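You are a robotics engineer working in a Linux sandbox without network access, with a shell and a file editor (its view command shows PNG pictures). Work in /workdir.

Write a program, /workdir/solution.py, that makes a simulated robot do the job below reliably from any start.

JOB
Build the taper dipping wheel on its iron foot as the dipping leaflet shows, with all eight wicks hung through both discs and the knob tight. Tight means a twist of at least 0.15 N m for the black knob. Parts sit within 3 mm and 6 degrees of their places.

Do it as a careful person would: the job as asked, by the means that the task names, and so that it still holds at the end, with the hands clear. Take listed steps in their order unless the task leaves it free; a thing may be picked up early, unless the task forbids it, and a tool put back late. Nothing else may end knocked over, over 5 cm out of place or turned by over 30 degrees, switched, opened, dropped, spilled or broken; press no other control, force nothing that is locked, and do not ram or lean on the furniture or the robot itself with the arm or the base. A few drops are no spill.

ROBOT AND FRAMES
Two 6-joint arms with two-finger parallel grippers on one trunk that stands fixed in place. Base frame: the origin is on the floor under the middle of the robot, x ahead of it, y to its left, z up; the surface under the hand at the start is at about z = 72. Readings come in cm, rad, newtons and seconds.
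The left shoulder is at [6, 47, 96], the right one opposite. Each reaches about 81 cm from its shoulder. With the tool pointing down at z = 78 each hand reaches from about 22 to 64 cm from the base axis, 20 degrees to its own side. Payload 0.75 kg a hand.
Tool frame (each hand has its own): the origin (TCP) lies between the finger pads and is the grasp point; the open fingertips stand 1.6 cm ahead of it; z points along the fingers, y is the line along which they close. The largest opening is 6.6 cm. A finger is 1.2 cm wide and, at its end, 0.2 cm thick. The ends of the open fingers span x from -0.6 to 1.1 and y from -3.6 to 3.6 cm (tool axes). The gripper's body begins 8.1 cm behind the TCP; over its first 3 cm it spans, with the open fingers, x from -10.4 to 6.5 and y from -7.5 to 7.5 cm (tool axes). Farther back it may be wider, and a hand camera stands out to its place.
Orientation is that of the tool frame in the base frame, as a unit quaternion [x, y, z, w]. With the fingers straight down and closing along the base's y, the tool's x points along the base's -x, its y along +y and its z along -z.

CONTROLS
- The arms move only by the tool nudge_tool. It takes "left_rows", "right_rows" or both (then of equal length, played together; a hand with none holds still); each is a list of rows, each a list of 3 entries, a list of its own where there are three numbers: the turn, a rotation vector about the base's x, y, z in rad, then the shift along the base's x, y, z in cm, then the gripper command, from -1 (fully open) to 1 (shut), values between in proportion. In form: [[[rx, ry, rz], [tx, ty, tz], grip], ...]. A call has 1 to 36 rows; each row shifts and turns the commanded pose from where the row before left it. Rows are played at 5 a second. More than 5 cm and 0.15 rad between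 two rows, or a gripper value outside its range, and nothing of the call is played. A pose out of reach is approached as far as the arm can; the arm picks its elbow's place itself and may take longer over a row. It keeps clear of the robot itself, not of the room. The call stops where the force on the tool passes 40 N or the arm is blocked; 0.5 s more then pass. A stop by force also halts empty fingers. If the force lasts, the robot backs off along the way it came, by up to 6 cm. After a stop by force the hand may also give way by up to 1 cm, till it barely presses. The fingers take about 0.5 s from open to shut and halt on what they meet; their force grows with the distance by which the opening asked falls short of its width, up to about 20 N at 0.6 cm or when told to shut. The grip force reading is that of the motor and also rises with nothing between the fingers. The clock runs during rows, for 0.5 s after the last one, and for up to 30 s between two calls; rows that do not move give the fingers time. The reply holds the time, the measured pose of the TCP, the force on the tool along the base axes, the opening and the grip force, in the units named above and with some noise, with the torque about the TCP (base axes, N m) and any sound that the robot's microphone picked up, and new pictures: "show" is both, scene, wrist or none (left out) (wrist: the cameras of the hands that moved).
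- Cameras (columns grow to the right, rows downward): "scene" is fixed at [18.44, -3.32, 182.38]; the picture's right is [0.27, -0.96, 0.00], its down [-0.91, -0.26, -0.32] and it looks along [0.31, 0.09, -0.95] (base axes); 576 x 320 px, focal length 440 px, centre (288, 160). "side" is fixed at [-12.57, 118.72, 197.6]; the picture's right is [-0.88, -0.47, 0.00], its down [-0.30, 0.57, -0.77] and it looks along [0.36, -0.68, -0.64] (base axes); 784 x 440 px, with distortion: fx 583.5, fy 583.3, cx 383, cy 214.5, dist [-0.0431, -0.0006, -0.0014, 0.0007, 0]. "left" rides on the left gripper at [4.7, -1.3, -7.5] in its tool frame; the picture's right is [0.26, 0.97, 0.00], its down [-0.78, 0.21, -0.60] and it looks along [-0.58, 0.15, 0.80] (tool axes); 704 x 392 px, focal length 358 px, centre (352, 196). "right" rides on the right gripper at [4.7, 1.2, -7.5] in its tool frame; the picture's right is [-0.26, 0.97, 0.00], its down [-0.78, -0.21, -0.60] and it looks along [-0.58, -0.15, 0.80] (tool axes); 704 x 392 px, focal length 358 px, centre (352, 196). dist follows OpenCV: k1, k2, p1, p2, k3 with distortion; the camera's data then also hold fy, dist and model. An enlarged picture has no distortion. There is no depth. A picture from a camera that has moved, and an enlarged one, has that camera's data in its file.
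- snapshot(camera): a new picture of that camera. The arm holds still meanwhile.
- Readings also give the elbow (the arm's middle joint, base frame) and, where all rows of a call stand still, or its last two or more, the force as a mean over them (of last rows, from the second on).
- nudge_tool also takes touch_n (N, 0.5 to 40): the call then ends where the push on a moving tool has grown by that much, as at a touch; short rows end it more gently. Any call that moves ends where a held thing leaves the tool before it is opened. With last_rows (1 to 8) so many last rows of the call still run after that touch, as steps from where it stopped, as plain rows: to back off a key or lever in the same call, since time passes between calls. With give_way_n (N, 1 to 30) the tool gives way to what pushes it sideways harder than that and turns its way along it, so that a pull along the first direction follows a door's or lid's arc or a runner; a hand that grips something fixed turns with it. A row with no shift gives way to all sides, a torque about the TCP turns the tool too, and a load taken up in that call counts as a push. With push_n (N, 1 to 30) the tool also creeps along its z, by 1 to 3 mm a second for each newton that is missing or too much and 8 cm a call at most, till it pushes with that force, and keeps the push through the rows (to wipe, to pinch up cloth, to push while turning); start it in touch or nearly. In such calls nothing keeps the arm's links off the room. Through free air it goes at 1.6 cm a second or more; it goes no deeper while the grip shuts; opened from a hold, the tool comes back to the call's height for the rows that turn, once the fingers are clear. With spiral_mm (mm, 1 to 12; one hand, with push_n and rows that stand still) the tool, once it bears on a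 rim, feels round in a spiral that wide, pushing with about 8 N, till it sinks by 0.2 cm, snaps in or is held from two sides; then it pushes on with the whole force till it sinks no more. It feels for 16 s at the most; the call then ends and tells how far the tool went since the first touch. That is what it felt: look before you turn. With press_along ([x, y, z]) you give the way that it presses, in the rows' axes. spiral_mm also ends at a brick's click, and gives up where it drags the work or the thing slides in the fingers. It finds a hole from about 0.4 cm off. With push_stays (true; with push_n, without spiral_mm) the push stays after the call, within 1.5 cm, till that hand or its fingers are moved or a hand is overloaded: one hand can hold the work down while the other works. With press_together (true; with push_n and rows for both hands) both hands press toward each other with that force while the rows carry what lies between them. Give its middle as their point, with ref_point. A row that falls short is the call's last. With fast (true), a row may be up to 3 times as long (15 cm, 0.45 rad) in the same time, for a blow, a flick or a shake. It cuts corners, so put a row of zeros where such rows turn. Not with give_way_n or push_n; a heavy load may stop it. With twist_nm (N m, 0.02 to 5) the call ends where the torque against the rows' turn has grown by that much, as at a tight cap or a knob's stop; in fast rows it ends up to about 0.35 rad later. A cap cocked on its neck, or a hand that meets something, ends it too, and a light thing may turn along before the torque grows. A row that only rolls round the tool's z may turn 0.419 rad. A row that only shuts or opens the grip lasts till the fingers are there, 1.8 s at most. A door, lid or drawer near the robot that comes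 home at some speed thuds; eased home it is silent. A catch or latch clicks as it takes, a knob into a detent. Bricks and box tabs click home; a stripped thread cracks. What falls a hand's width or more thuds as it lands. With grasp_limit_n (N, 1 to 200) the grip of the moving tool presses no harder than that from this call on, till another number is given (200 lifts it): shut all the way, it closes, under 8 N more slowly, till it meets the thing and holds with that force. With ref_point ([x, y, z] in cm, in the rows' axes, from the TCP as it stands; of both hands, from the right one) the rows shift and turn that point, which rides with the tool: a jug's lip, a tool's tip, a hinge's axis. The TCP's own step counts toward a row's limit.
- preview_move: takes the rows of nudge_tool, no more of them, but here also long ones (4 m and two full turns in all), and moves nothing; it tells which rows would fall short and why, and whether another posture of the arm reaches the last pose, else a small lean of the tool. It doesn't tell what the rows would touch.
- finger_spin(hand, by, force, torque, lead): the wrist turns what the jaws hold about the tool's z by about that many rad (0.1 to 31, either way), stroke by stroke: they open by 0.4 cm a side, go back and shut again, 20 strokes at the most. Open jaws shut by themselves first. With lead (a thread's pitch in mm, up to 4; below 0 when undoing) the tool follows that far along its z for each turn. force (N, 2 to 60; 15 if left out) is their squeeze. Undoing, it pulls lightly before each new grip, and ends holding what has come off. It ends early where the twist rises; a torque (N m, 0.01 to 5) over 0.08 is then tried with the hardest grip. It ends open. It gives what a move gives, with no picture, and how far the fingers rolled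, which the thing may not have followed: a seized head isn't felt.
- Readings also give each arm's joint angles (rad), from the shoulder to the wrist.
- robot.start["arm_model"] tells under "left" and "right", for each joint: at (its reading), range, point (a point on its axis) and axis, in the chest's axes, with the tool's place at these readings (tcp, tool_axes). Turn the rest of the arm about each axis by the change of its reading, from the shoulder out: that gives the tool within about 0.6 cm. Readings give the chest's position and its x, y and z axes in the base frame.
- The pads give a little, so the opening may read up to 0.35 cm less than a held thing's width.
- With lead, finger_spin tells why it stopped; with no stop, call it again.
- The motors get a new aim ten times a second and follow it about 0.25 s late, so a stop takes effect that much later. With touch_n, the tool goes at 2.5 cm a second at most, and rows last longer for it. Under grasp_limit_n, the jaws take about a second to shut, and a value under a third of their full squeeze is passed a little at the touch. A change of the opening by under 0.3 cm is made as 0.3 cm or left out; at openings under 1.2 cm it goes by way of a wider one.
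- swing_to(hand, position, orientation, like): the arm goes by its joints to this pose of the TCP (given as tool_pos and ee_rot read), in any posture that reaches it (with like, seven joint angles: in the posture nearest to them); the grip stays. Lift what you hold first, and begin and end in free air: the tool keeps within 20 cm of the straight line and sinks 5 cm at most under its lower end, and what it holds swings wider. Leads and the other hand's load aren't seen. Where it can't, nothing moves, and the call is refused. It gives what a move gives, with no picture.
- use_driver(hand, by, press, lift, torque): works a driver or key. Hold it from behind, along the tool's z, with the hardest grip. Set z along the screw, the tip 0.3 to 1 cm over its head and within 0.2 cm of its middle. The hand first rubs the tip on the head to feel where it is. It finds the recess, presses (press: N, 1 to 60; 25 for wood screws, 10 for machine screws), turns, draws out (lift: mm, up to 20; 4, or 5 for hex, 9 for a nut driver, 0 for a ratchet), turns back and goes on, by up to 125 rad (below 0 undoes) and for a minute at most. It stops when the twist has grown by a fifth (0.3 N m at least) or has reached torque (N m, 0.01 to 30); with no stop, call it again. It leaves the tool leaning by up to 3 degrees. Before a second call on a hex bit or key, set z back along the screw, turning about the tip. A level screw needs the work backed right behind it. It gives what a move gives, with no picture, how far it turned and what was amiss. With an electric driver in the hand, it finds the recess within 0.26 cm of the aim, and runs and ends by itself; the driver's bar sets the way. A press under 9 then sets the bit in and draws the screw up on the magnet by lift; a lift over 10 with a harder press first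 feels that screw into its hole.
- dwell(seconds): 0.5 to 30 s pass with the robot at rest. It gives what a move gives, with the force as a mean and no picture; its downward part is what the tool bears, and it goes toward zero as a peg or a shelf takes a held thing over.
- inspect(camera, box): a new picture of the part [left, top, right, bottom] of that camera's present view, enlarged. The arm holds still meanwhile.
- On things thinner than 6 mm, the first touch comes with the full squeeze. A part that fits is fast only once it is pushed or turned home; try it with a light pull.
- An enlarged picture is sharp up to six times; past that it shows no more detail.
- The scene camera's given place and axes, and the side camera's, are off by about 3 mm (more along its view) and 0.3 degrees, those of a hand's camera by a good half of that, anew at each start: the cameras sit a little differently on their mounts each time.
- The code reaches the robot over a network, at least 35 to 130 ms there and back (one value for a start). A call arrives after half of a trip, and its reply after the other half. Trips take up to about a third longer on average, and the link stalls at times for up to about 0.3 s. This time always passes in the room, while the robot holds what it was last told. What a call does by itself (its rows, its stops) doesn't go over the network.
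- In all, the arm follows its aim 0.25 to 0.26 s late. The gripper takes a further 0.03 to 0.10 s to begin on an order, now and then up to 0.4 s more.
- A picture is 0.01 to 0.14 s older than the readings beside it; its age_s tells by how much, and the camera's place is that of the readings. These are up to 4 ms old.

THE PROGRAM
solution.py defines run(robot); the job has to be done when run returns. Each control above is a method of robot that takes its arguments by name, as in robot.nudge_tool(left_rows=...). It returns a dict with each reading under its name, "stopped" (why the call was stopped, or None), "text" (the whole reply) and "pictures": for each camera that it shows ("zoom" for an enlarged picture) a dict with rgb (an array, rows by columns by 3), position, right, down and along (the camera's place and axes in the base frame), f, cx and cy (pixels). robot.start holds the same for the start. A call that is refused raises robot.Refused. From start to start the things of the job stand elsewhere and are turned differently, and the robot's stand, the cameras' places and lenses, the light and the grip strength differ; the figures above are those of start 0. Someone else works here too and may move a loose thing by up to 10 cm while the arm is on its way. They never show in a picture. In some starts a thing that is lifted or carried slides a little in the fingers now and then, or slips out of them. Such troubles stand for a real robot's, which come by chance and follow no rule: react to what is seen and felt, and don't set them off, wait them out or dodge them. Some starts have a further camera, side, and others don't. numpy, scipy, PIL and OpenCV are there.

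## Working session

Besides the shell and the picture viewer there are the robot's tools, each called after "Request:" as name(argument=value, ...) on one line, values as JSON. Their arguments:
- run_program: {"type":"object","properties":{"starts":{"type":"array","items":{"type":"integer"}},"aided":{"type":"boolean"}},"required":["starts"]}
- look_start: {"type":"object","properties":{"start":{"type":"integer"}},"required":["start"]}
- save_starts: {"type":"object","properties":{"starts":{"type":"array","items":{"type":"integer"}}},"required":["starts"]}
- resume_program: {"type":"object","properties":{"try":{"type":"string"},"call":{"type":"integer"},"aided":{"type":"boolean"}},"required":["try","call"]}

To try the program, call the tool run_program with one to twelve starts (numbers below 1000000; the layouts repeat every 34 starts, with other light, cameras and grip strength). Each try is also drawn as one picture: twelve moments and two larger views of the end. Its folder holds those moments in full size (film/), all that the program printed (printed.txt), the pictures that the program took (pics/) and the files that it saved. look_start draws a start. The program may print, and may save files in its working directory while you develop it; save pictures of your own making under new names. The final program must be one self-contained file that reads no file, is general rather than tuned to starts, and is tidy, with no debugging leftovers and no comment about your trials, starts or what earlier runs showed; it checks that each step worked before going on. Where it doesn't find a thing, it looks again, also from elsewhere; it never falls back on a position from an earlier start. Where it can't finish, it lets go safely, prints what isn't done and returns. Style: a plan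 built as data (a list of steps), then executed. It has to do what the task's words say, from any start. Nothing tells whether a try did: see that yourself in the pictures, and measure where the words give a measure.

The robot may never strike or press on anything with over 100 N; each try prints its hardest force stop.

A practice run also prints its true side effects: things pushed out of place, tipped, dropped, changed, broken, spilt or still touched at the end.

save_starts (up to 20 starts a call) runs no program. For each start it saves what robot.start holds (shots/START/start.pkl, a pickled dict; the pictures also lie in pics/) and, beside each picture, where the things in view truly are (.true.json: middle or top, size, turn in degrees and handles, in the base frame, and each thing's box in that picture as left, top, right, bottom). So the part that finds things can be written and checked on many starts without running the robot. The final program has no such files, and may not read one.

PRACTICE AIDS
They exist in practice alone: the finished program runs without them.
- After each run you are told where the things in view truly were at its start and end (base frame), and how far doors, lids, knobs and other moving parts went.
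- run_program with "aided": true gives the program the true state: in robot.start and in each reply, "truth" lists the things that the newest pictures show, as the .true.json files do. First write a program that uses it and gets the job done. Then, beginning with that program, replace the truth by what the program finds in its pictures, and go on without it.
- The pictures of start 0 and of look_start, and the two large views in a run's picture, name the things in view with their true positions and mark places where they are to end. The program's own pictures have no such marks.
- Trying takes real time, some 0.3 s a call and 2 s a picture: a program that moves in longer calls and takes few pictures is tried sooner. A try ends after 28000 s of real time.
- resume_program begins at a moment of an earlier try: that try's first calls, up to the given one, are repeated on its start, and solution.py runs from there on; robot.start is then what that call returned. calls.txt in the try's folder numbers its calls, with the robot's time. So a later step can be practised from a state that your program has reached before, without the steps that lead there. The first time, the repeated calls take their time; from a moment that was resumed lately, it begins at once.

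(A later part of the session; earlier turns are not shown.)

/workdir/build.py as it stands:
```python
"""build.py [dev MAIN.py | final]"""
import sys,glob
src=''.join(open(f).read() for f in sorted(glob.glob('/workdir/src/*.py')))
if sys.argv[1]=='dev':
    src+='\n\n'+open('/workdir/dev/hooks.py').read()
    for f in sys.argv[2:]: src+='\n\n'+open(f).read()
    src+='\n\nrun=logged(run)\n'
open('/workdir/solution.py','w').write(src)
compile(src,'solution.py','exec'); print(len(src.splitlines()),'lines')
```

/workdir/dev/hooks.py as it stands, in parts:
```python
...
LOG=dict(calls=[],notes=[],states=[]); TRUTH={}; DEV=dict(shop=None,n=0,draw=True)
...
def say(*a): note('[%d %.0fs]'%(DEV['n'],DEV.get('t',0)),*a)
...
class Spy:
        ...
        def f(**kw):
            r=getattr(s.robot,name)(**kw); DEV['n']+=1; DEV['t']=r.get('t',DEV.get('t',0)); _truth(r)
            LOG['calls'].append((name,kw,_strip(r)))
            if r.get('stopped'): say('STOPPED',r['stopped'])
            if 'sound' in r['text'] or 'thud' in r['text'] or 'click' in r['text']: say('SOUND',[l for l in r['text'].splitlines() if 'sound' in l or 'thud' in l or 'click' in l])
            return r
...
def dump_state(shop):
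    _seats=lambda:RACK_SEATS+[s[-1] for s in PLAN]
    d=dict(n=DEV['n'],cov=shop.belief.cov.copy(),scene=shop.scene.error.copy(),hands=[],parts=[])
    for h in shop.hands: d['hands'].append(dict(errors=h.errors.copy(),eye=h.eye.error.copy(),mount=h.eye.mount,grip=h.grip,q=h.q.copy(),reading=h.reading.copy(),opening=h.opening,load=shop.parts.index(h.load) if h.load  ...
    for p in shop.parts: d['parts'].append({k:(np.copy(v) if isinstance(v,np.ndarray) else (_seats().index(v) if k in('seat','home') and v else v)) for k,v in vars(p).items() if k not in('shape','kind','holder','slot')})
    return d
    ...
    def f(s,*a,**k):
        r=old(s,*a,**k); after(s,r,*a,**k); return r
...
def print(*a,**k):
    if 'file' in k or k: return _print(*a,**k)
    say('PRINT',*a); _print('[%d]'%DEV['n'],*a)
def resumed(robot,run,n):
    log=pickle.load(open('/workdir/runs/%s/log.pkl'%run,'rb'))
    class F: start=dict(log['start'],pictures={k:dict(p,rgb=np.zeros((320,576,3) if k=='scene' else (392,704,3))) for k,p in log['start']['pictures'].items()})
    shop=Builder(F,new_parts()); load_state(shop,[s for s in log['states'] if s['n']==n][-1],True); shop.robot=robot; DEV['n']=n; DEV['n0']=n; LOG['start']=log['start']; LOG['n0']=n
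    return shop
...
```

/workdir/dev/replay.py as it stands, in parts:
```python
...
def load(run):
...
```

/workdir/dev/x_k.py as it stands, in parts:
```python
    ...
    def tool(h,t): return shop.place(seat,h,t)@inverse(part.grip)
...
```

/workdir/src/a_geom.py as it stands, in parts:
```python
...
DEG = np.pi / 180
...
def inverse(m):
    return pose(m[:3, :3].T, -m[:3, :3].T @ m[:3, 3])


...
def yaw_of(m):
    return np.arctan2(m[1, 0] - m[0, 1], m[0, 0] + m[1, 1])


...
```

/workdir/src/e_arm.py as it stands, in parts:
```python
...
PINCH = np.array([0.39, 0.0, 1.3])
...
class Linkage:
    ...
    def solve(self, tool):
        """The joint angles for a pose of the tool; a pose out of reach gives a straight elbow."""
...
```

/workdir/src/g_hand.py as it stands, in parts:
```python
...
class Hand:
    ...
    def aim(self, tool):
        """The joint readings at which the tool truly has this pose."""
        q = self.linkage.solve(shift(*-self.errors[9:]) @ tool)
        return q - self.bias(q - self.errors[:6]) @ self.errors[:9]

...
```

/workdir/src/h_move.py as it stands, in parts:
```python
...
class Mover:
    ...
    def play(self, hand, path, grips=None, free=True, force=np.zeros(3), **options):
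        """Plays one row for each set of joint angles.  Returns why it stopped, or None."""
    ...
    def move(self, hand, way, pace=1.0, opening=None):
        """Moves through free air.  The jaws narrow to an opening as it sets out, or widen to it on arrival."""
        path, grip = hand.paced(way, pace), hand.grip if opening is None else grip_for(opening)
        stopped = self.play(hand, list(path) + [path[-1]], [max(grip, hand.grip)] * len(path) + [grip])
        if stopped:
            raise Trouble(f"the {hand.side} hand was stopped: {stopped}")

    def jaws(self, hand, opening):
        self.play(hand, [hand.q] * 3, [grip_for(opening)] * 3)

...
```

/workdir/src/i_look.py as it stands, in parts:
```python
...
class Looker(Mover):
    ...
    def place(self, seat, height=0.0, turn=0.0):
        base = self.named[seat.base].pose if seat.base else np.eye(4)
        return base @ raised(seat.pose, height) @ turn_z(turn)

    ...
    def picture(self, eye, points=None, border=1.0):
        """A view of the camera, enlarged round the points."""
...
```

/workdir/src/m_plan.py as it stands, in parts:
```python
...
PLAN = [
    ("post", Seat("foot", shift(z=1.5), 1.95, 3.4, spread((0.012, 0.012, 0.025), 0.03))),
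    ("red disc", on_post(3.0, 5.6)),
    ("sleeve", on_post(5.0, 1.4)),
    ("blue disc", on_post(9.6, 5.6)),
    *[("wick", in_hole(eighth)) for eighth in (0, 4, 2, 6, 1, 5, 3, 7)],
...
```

View /workdir/runs/014_start4/film.png

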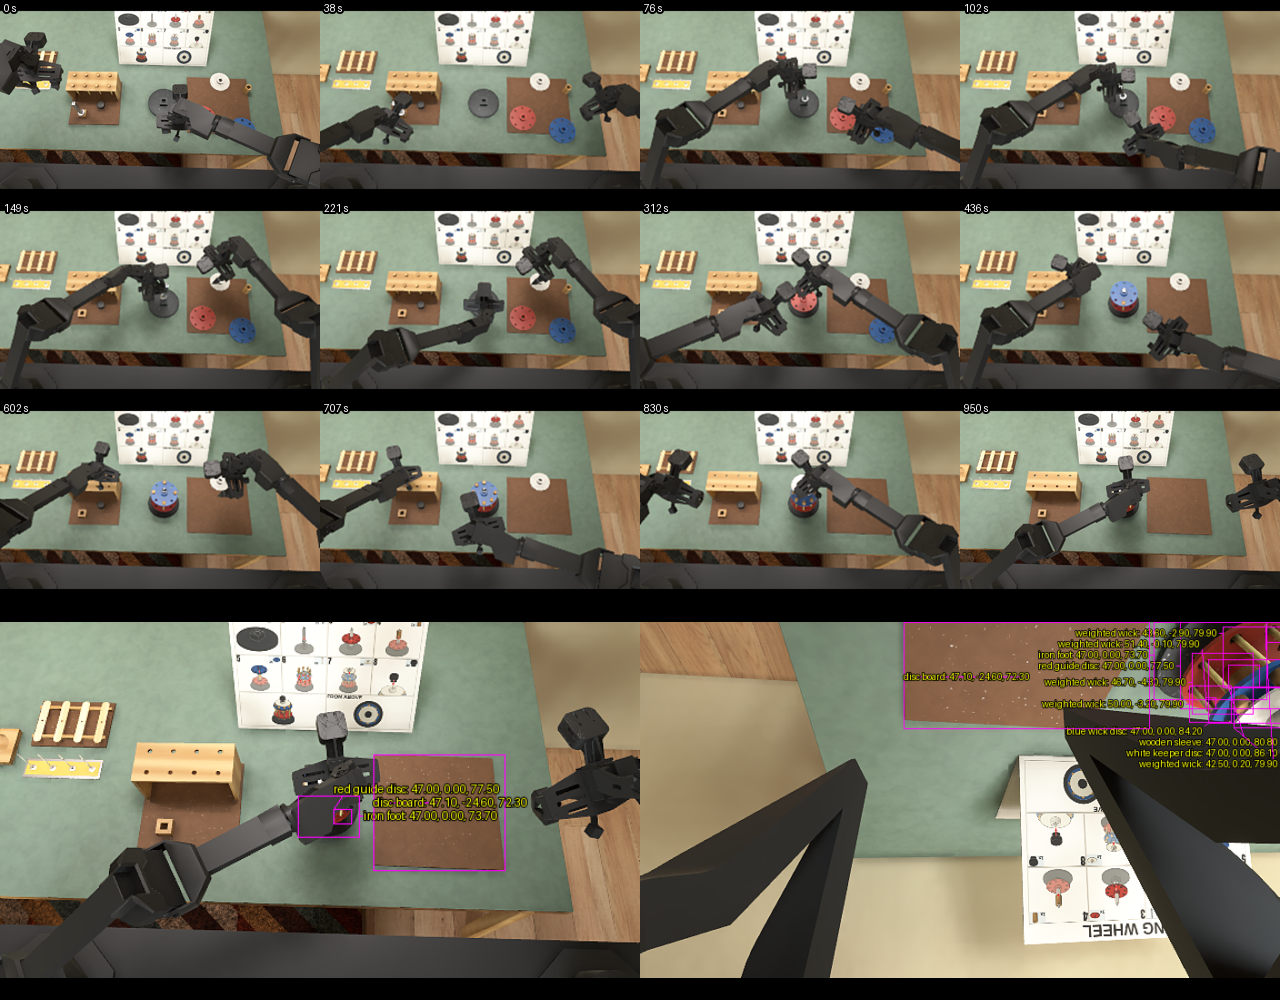

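```bash
cd /workdir && cat > dev/x_k2.py <<'E'
def run(robot):
    shop=resumed(robot,'014_start4',451); seat=PLAN[-1][1]; part=shop.named['knob']
    K=pickle.load(open('/workdir/runs/014_start4/log.pkl','rb'))['knob']; LOG['knob']=K
    hand=shop.left; grip,first,last,h=K['grip'],K['first'],K['last'],K['h']
    def rep(s):
        r=LOG['calls'][-1][2]; t=TRUTH.get('knob',[{}])[0]; p=TRUTH.get('post',[{}])[0]; f=TRUTH.get('foot',[{}])[0]
        m=inverse(shop.place(seat))@hand.tool@grip
        say(s,'h %.2f yaw %.1f'%(m[2,3],yaw_of(m)/DEG),'F',r.get(hand.side+'_wrist_force'),'M',r.get(hand.side+'_moment'),'w',hand.opening,'knob',t.get('centre'),t.get('yaw'),t.get('tilt'),'post',p.get('yaw'),p.get('tilt'),'foot',f.get('centre'),f.get('yaw'))
    T=lambda h,t: shop.place(seat,h,t)@inverse(grip)
    ts=np.linspace(first,last,int((first-last)/.1)+1); h-=.12; stops=0
    for k in range(24):
        shop.jaws(hand,0)
        st=shop.play(hand,[hand.aim(T(max(h,0)-.2,t)) for t in ts]+[hand.aim(T(max(h,0)-.2,ts[-1]))],free=False,twist_nm=0.2); rep('turn %d'%k)
        h-=.04
        if st: say(LOG['calls'][-1][2]['text'][:400]); stops+=1
        at=yaw_of(inverse(shop.place(seat))@hand.tool@grip)
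        shop.jaws(hand,4.6); LOG['states'].append(dump_state(shop)); rep('open')
        if stops>2 or abs(TRUTH['foot'][0]['yaw']+90)>8: break
        shop.move(hand,[hand.aim(T(max(h,0),t)) for t in np.linspace(at,first,20)],.9)
    shop.picture(hand.eye)
E
python3 build.py dev dev/x_k2.py
```

```text
2035 lines
```

Request:
resume_program(try="014_start4", call=451, aided=true)

```text
start 4: the program ran to its end; ended at 1178 s after 64 calls; force stops 0; side effects: none; picture: runs/015_start4/film.png
truly, at the start (base frame, cm): square post middle [40.6, 35.4, 79.9], turned -89.0 degrees; red guide disc middle [40.4, -17.3, 73.6], turned -91.0 degrees; blue wick disc middle [35.3, -34.1, 73.7], turned -140.0 degrees; wooden sleeve middle [54.0, -37.5, 74.9], turned 24.0 degrees; white keeper disc middle [58.6, -26.1, 73.4], turned 108.0 degrees; weighted wick middle [49.6, 38.1, 79.0], turned 1.0 degrees; weighted wick middle [49.7, 33.1, 79.0], turned 1.0 degrees; weighted wick middle [49.7, 28.1, 79.0], turned 1.0 degrees; weighted wick middle [49.8, 23.1, 79.0], turned 1.0 degrees; weighted wick middle [54.6, 38.2, 79.0], turned 1.0 degrees; weighted wick middle [54.7, 33.2, 79.0], turned 1.0 degrees; weighted wick middle [54.7, 28.2, 79.0], turned 1.0 degrees; weighted wick middle [54.8, 23.2, 79.0], turned 1.0 degrees; black knob middle [44.5, 27.7, 74.1], turned 37.0 degrees; iron foot middle [47.0, 0.0, 73.7], turned -90.0 degrees; wick rack board middle [46.7, 30.5, 77.4], turned -89.0 degrees
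truly, at the end (base frame, cm): red guide disc middle [47.3, 1.0, 77.5], turned -33.0 degrees; blue wick disc middle [47.3, 1.0, 84.2], turned -33.0 degrees; wooden sleeve middle [47.3, 1.0, 80.8], turned -33.0 degrees; white keeper disc middle [47.3, 1.0, 86.1], turned 57.0 degrees; weighted wick middle [44.9, -2.7, 79.9], turned -121.0 degrees; weighted wick middle [51.0, -1.4, 79.9], turned 178.0 degrees; weighted wick middle [43.6, 3.6, 79.9], turned -49.0 degrees; weighted wick middle [48.2, -3.3, 79.9], turned -104.0 degrees; weighted wick middle [51.7, 1.8, 79.9], turned -83.0 degrees; weighted wick middle [42.9, 0.2, 79.9], turned -63.0 degrees; black knob middle [47.3, 1.0, 88.5], turned -54.0 degrees; iron foot middle [47.3, 1.0, 73.7], turned -121.0 degrees; dipping leaflet middle [76.6, 0.9, 85.3], turned -90.0 degrees; disc board middle [47.1, -24.6, 72.3], turned -91.0 degrees; wick rack board middle [46.7, 30.5, 77.4], turned -89.0 degrees
```

```bash
cd /workdir && cat runs/015_start4/say.txt | cut -c1-230 | grep -v open; cat runs/015_start4/printed.txt
```

```text
[453 960s] turn 0 h 0.45 yaw -47.8 F [-12.0, 8.5, 1.4] M [0.01, -0.03, 0.17] w 3.19 knob [47.0, -0.1, 88.9] -97.0 0 post 177.0 0 foot [47.0, 0.0, 73.7] -90.0
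[457 974s] turn 1 h 0.33 yaw -48.2 F [3.5, -2.9, 4.6] M [0.21, 0.16, -0.07] w 3.19 knob [47.1, 0.0, 88.9] 143.0 0 post 177.0 0 foot [47.0, 0.0, 73.7] -90.0
[461 988s] turn 2 h 0.32 yaw -47.9 F [-11.7, 6.8, -0.3] M [-0.17, -0.18, 0.14] w 3.19 knob [47.0, 0.0, 88.9] 23.0 0 post 177.0 0 foot [47.0, 0.0, 73.7] -90.0
[465 1004s] turn 3 h 0.26 yaw -47.9 F [-4.9, 2.3, 0.9] M [-0.05, -0.11, 0.09] w 3.19 knob [47.1, 0.0, 88.8] -97.0 0 post 177.0 0 foot [47.0, 0.0, 73.7] -90.0
[469 1020s] turn 4 h 0.33 yaw -47.8 F [-11.1, 8.1, 1.2] M [-0.09, -0.11, 0.13] w 3.19 knob [47.0, 0.0, 88.8] 143.0 0 post 177.0 0 foot [47.0, 0.0, 73.7] -90.0
[473 1036s] turn 5 h 0.28 yaw -48.0 F [-12.0, 8.0, 0.2] M [-0.09, -0.15, 0.1] w 3.19 knob [47.1, 0.0, 88.8] 23.0 0 post 177.0 0 foot [47.0, 0.0, 73.7] -90.0
[477 1049s] turn 6 h 0.18 yaw -48.0 F [-11.6, 7.5, 0.1] M [-0.18, -0.1, 0.13] w 3.18 knob [47.1, -0.1, 88.7] -97.0 0 post 177.0 0 foot [47.0, 0.0, 73.7] -90.0
[481 1062s] turn 7 h 0.15 yaw -47.9 F [-11.5, 7.9, 0.0] M [-0.1, -0.18, 0.15] w 3.19 knob [47.1, 0.1, 88.7] 143.0 0 post 177.0 0 foot [47.0, 0.0, 73.7] -90.0
[485 1076s] turn 8 h 0.02 yaw -47.8 F [-12.3, 8.3, -1.5] M [-0.16, -0.05, 0.16] w 3.19 knob [47.1, 0.1, 88.7] 23.0 0 post 177.0 0 foot [47.0, 0.0, 73.7] -90.0
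[489 1091s] turn 9 h 0.05 yaw -48.2 F [-11.8, 6.8, -0.4] M [-0.21, -0.2, 0.13] w 3.19 knob [47.1, 0.0, 88.6] -97.0 0 post 177.0 0 foot [47.0, 0.0, 73.7] -90.0
[493 1106s] turn 10 h 0.00 yaw -48.1 F [-11.5, 7.9, 0.3] M [-0.13, -0.19, 0.16] w 3.2 knob [47.1, 0.1, 88.6] 142.0 1 post 177.0 1 foot [47.0, 0.0, 73.7] -90.0
[497 1122s] turn 11 h -0.01 yaw -48.2 F [-12.9, 7.4, 0.1] M [-0.19, -0.12, 0.18] w 3.2 knob [47.1, 0.0, 88.6] 22.0 0 post 177.0 0 foot [47.0, 0.0, 73.7] -90.0
[501 1135s] turn 12 h -0.08 yaw -47.7 F [-13.8, 7.7, -0.1] M [-0.15, -0.03, 0.15] w 3.2 knob [47.0, 0.0, 88.5] -98.0 0 post 177.0 0 foot [47.0, 0.0, 73.7] -90.0
[505 1150s] turn 13 h -0.06 yaw -48.2 F [-12.0, 7.2, 0.5] M [-0.21, -0.16, 0.16] w 3.2 knob [47.1, 0.0, 88.5] 142.0 0 post 177.0 0 foot [47.0, 0.0, 73.7] -90.0
[509 1163s] turn 14 h -0.05 yaw -47.2 F [-12.6, 8.8, 0.7] M [-0.15, -0.01, 0.31] w 3.2 knob [47.1, 0.0, 88.5] 23.0 1 post 176.0 1 foot [47.0, 0.0, 73.7] -90.0
[513 1177s] turn 15 h -0.10 yaw -45.2 F [-12.7, 8.3, -1.0] M [0.0, -0.18, 0.73] w 3.15 knob [47.4, 1.0, 88.5] -57.0 1 post 145.0 1 foot [47.3, 1.0, 73.7] -121.0
[515 1178s] cpu 2
```

```bash
cd /workdir && python3 - <<'E'
import pickle
l=pickle.load(open('/workdir/runs/015_start4/log.pkl','rb'))
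for i,c in enumerate(l['calls']):
    n=452+i
    if n in (505,509,510,512,513,514):
        print(n,c[0],{k:(v if 'rows' not in k else (len(v),v[len(v)//2])) for k,v in c[1].items()}); print(c[2]['text'][:420]); print(c[2]['stopped']); print()
print([s['n'] for s in l['states']])
E
```

```text
505 nudge_tool {'left_rows': (23, [[-0.0035365072665829176, -0.005745698180133285, -0.10213090192868014], [0.02291666953011884, -0.03348672260829488, 0.07480171019820148], 1.0]), 'twist_nm': 0.2}
t: 1150.1
left_tool_pos: [47.41, 0.51, 90.88]
left_ee_rot: [0.774, 0.55, -0.258, 0.177]
left_wrist_force: [-12.0, 7.2, 0.5]
left_moment: [-0.21, -0.16, 0.16]
left_gripper_width: 3.2
left_grasp_force: 32.8
left_joint angles: [0.66, 0.935, 0.0, 0.705, 0.621, 1.333, -1.346]
left_elbow: [27.9, 30.01, 109.0]
right_tool_pos: [36.38, -35.44, 104.37]
right_ee_rot: [-0.166, 0.971, 0.041, 0.168]
right_wrist_force: [-0.5, 0.1, 
None

509 nudge_tool {'left_rows': (23, [[-0.0035380553560077294, -0.0057456949662863105, -0.1021298770399832], [0.022942075672013118, -0.03347838731334285, 0.07481752870106106], 1.0]), 'twist_nm': 0.2}
t: 1163.4
left_tool_pos: [47.48, 0.5, 90.89]
left_ee_rot: [0.769, 0.558, -0.259, 0.177]
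left_wrist_force: [-12.6, 8.8, 0.7]
left_moment: [-0.15, -0.01, 0.31]
left_gripper_width: 3.2
left_grasp_force: 33.2
left_joint angles: [0.66, 0.934, 0.0, 0.707, 0.621, 1.328, -1.328]
left_elbow: [27.9, 30.0, 109.0]
right_tool_pos: [36.38, -35.44, 104.37]
right_ee_rot: [-0.166, 0.971, 0.041, 0.168]
right_wrist_force: [0.0, -0.2, 2
None

510 nudge_tool {'left_rows': (3, [[0.0, 0.0, 0.0], [0.0, 0.0, 0.0], -0.3939393939393938])}
t: 1164.6
left_tool_pos: [48.11, 1.08, 90.83]
left_ee_rot: [0.772, 0.553, -0.256, 0.181]
left_wrist_force: [-5.7, 4.8, -0.1]
left_mean force: [-7.7, 5.63, 0.26]
left_moment: [-0.04, -0.05, 0.06]
left_gripper_width: 4.6
left_grasp_force: 0.1
left_joint angles: [0.646, 0.935, 0.0, 0.707, 0.621, 1.328, -1.353]
left_elbow: [28.11, 30.3, 108.99]
right_tool_pos: [36.38, -35.44, 104.37]
right_ee_rot: [-0.166, 0.971, 0.041, 
None

512 nudge_tool {'left_rows': (3, [[0.0, 0.0, 0.0], [0.0, 0.0, 0.0], 1.0])}
t: 1171.4
left_tool_pos: [47.11, 0.8, 89.7]
left_ee_rot: [-0.102, 0.96, 0.039, 0.258]
left_wrist_force: [0.6, -1.0, 3.4]
left_mean force: [0.8, -1.3, 1.67]
left_moment: [0.14, 0.2, 0.07]
left_gripper_width: 3.19
left_grasp_force: 32.7
left_joint angles: [0.998, 0.962, 0.0, 0.653, -0.51, 1.377, 1.272]
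left_elbow: [21.19, 23.39, 108.28]
right_tool_pos: [36.38, -35.44, 104.37]
right_ee_rot: [-0.166, 0.971, 0.041, 0.168]
None

513 nudge_tool {'left_rows': (23, [[-0.003543565786134376, -0.005743965931577258, -0.10212901967390048], [0.02297238115557576, -0.03348262666227697, 0.07485238531189964], 1.0]), 'twist_nm': 0.2}
t: 1177.0
left_tool_pos: [47.58, 0.71, 90.84]
left_ee_rot: [0.757, 0.573, -0.262, 0.172]
left_wrist_force: [-12.7, 8.3, -1.0]
left_moment: [0.0, -0.18, 0.73]
left_gripper_width: 3.15
left_grasp_force: 32.0
left_joint angles: [0.656, 0.929, 0.0, 0.719, 0.623, 1.323, -1.295]
left_elbow: [27.9, 30.18, 109.18]
right_tool_pos: [36.38, -35.44, 104.37]
right_ee_rot: [-0.166, 0.971, 0.041, 0.168]
right_wrist_force: [0.9, 0.7
None

514 nudge_tool {'left_rows': (3, [[0.0, 0.0, 0.0], [0.0, 0.0, 0.0], -0.3939393939393938])}
t: 1178.4
left_tool_pos: [47.99, 1.08, 90.74]
left_ee_rot: [0.773, 0.552, -0.255, 0.179]
left_wrist_force: [-12.2, 8.0, -1.3]
left_mean force: [-12.24, 8.6, -0.76]
left_moment: [-0.13, -0.13, 0.11]
left_gripper_width: 4.55
left_grasp_force: 0.0
left_joint angles: [0.648, 0.937, 0.0, 0.703, 0.62, 1.333, -1.353]
left_elbow: [28.1, 30.3, 108.91]
right_tool_pos: [36.38, -35.44, 104.37]
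right_ee_rot: [-0.166, 0.971, 0.041
None

[454, 458, 462, 466, 470, 474, 478, 482, 486, 490, 494, 498, 502, 506, 510, 514]
```

```bash
cd /workdir && cat > dev/x_k2.py <<'E'
def run(robot):
    shop=resumed(robot,'015_start4',502); seat=PLAN[-1][1]; part=shop.named['knob']
    K=pickle.load(open('/workdir/runs/014_start4/log.pkl','rb'))['knob']; LOG['knob']=K
    hand=shop.left; grip,first,last,h=K['grip'],K['first'],K['last'],K['h']
    T=lambda h,t: shop.place(seat,h,t)@inverse(grip)
    def rep(s,goal):
        r=LOG['calls'][-1][2]; t=TRUTH.get('knob',[{}])[0]; p=TRUTH.get('post',[{}])[0]; f=TRUTH.get('foot',[{}])[0]
        M=np.array(r[hand.side+'_moment']); F=np.array(r[hand.side+'_wrist_force']); z=hand.reading[:3,2]
        Mp=M-np.cross(hand.reading[:3,:3]@PINCH/100,F)
        lag=hand.q-hand.linkage.solve(hand.drive.command)
        say(s,'roll %.2f pinch-z %.2f'%(-M@z,Mp[2]),'lag',(1e3*lag).round(0),'w',hand.opening,'knob',t.get('yaw'),'post',p.get('yaw'),'foot',f.get('yaw'))
    ts=np.linspace(first,last,13)
    for k in range(3):
        at=yaw_of(inverse(shop.place(seat))@hand.tool@grip)
        shop.move(hand,[hand.aim(T(0,t)) for t in np.linspace(at,first,20)],.9)
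        shop.jaws(hand,0); rep('shut',None)
        for a,b in zip(ts,ts[1:]):
            shop.play(hand,[hand.aim(T(-.1,t)) for t in ((a+b)/2,b)],free=False); rep('turn %.0f'%(b/DEG),b)
            if abs(TRUTH['foot'][0]['yaw']+90)>5: break
        shop.jaws(hand,4.6); LOG['states'].append(dump_state(shop)); rep('open',None)
E
python3 build.py dev dev/x_k2.py
```

```text
2035 lines
```

Request:
resume_program(try="015_start4", call=502, aided=true)

```text
start 4: the program ran to its end; ended at 1192 s after 39 calls; force stops 0; side effects: none; picture: runs/016_start4/film.png
truly, at the start (base frame, cm): square post middle [40.6, 35.4, 79.9], turned -89.0 degrees; red guide disc middle [40.4, -17.3, 73.6], turned -91.0 degrees; blue wick disc middle [35.3, -34.1, 73.7], turned -140.0 degrees; wooden sleeve middle [54.0, -37.5, 74.9], turned 24.0 degrees; white keeper disc middle [58.6, -26.1, 73.4], turned 108.0 degrees; weighted wick middle [49.6, 38.1, 79.0], turned 1.0 degrees; weighted wick middle [49.7, 33.1, 79.0], turned 1.0 degrees; weighted wick middle [49.7, 28.1, 79.0], turned 1.0 degrees; weighted wick middle [49.8, 23.1, 79.0], turned 1.0 degrees; weighted wick middle [54.6, 38.2, 79.0], turned 1.0 degrees; weighted wick middle [54.7, 33.2, 79.0], turned 1.0 degrees; weighted wick middle [54.7, 28.2, 79.0], turned 1.0 degrees; weighted wick middle [54.8, 23.2, 79.0], turned 1.0 degrees; black knob middle [44.5, 27.7, 74.1], turned 37.0 degrees; iron foot middle [47.0, 0.0, 73.7], turned -90.0 degrees; wick rack board middle [46.7, 30.5, 77.4], turned -89.0 degrees
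truly, at the end (base frame, cm): square post middle [46.9, 0.3, 80.8], turned 169.0 degrees; red guide disc middle [46.9, 0.3, 77.5], turned -11.0 degrees; blue wick disc middle [46.9, 0.3, 84.2], turned -12.0 degrees; wooden sleeve middle [46.9, 0.3, 80.8], turned -11.0 degrees; white keeper disc middle [46.9, 0.3, 86.1], turned 79.0 degrees; weighted wick middle [46.0, -4.0, 79.9], turned -100.0 degrees; weighted wick middle [51.3, -0.5, 79.9], turned -161.0 degrees; weighted wick middle [42.5, 1.2, 79.9], turned -28.0 degrees; weighted wick middle [44.4, 4.0, 79.9], turned -43.0 degrees; weighted wick middle [49.4, -3.4, 79.9], turned -81.0 degrees; weighted wick middle [43.1, -2.0, 79.9], turned -41.0 degrees; black knob middle [46.9, 0.3, 88.5], turned -25.0 degrees; iron foot middle [46.9, 0.3, 73.7], turned -99.0 degrees; dipping leaflet middle [76.6, 0.9, 85.3], turned -90.0 degrees; disc board middle [47.1, -24.6, 72.3], turned -91.0 degrees; wick rack board middle [46.7, 30.5, 77.4], turned -89.0 degrees
```

```bash
cd /workdir && cat runs/016_start4/say.txt | cut -c1-230
```

```text
[504 1143s] shut roll -0.06 pinch-z 0.06 lag [-8.  7. 16. -0. -4. -1.] w 3.2 knob -98.0 post 177.0 foot -90.0
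[505 1144s] turn 62 roll 0.03 pinch-z 0.16 lag [ 1. 40.  2. -1.  1.  8.] w 3.2 knob -107.0 post 177.0 foot -90.0
[506 1145s] turn 52 roll 0.05 pinch-z 0.15 lag [ 4. 40.  2. -8.  1. 13.] w 3.2 knob -117.0 post 177.0 foot -90.0
[507 1146s] turn 42 roll 0.02 pinch-z 0.09 lag [ 2. 43. -8. -1.  9. 10.] w 3.2 knob -127.0 post 177.0 foot -90.0
[508 1147s] turn 32 roll 0.04 pinch-z 0.08 lag [ 3. 41. -4. -4.  5. 15.] w 3.2 knob -137.0 post 177.0 foot -90.0
[509 1148s] turn 22 roll 0.01 pinch-z 0.05 lag [ 4. 41. -5. -3.  5.  9.] w 3.2 knob -147.0 post 177.0 foot -90.0
[510 1149s] turn 12 roll 0.04 pinch-z 0.04 lag [ 2. 39.  1.  5. -2.  2.] w 3.2 knob -157.0 post 177.0 foot -90.0
[511 1150s] turn 2 roll 0.03 pinch-z 0.07 lag [  3.   3.  24.   7. -14.  -0.] w 3.2 knob -167.0 post 177.0 foot -90.0
[512 1151s] turn -8 roll -0.02 pinch-z 0.09 lag [ 3.  5. 18.  6. -9.  4.] w 3.2 knob -177.0 post 177.0 foot -90.0
[513 1152s] turn -18 roll -0.01 pinch-z 0.09 lag [ 5. 11.  7.  1.  2.  4.] w 3.2 knob 172.0 post 177.0 foot -90.0
[514 1153s] turn -28 roll 0.04 pinch-z 0.14 lag [ 6. 11.  7. -1.  1. 10.] w 3.2 knob 163.0 post 177.0 foot -90.0
[515 1154s] turn -38 roll 0.04 pinch-z 0.20 lag [ 4. 12.  5.  1.  3. 11.] w 3.2 knob 153.0 post 177.0 foot -90.0
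[516 1156s] turn -48 roll 0.02 pinch-z 0.21 lag [ 5. 14.  1.  1.  5. 10.] w 3.2 knob 142.0 post 177.0 foot -90.0
[517 1157s] open roll 0.02 pinch-z 0.05 lag [-8. 16. -3.  3.  9.  3.] w 4.6 knob 142.0 post 177.0 foot -90.0
[519 1164s] shut roll -0.03 pinch-z 0.07 lag [-7. 10.  9.  1.  1. -5.] w 3.21 knob 142.0 post 177.0 foot -90.0
[520 1165s] turn 62 roll 0.03 pinch-z 0.14 lag [ 1. 40.  3. -2.  1. 10.] w 3.21 knob 133.0 post 177.0 foot -90.0
[521 1166s] turn 52 roll 0.06 pinch-z 0.17 lag [ 3. 43. -5. -4.  7. 10.] w 3.21 knob 123.0 post 177.0 foot -90.0
[522 1166s] turn 42 roll 0.06 pinch-z 0.13 lag [ 4. 40.  1. -9.  2. 18.] w 3.21 knob 113.0 post 177.0 foot -90.0
[523 1168s] turn 32 roll 0.05 pinch-z 0.11 lag [ 5. 40. -1. -9.  3. 18.] w 3.2 knob 103.0 post 177.0 foot -90.0
[524 1168s] turn 22 roll 0.01 pinch-z 0.05 lag [ 6. 43. -6. -9.  6. 18.] w 3.2 knob 93.0 post 177.0 foot -90.0
[525 1170s] turn 12 roll 0.02 pinch-z 0.02 lag [ 4. 37.  6.  1. -6.  4.] w 3.2 knob 82.0 post 177.0 foot -90.0
[526 1170s] turn 2 roll 0.07 pinch-z 0.12 lag [ 4.  6. 19.  4. -9.  1.] w 3.2 knob 72.0 post 177.0 foot -90.0
[527 1172s] turn -8 roll 0.06 pinch-z 0.09 lag [ 3. 10. 10.  6. -1.  1.] w 3.2 knob 62.0 post 177.0 foot -90.0
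[528 1172s] turn -18 roll -0.01 pinch-z 0.15 lag [ 4.  8. 15.  3. -5.  4.] w 3.2 knob 52.0 post 177.0 foot -90.0
[529 1174s] turn -28 roll -0.00 pinch-z 0.19 lag [ 4.  9. 13.  4. -3.  5.] w 3.2 knob 42.0 post 177.0 foot -90.0
[530 1175s] turn -38 roll 0.05 pinch-z 0.22 lag [ 4. 12.  6.  5.  4.  4.] w 3.2 knob 32.0 post 177.0 foot -90.0
[531 1176s] turn -48 roll 0.12 pinch-z 0.30 lag [ 5. 13.  5.  2.  1. 18.] w 3.2 knob 23.0 post 176.0 foot -90.0
[532 1177s] open roll 0.01 pinch-z 0.15 lag [-6. 14.  3.  1.  3. -4.] w 4.6 knob 23.0 post 177.0 foot -90.0
[534 1184s] shut roll 0.00 pinch-z 0.10 lag [-6. 10. 11. -3. -2.  2.] w 3.18 knob 23.0 post 177.0 foot -90.0
[535 1185s] turn 62 roll 0.19 pinch-z 0.34 lag [ 2. 45. -8. -2. 10. 23.] w 3.18 knob 14.0 post 176.0 foot -90.0
[536 1186s] turn 52 roll 0.24 pinch-z 0.40 lag [ 2. 35. 11. -5. -5. 30.] w 3.18 knob 5.0 post 176.0 foot -90.0
[537 1187s] turn 42 roll 0.32 pinch-z 0.59 lag [ 2. 38.  3. -4.  3. 45.] w 3.17 knob -2.0 post 176.0 foot -90.0
[538 1188s] turn 32 roll 0.40 pinch-z 0.69 lag [ 1. 35.  9. -5. -7. 50.] w 3.17 knob -10.0 post 175.0 foot -90.0
[539 1189s] turn 22 roll 0.39 pinch-z 0.61 lag [ 1. 38. -1.  1.  7. 47.] w 3.17 knob -19.0 post 172.0 foot -93.0
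[540 1190s] turn 12 roll 0.44 pinch-z 0.62 lag [-1. 37.  2.  3.  1. 50.] w 3.19 knob -27.0 post 167.0 foot -99.0
[541 1192s] open roll -0.07 pinch-z -0.04 lag [-2. 36.  4.  4. -1. 55.] w 4.59 knob -25.0 post 169.0 foot -99.0
[541 1192s] cpu 2
```

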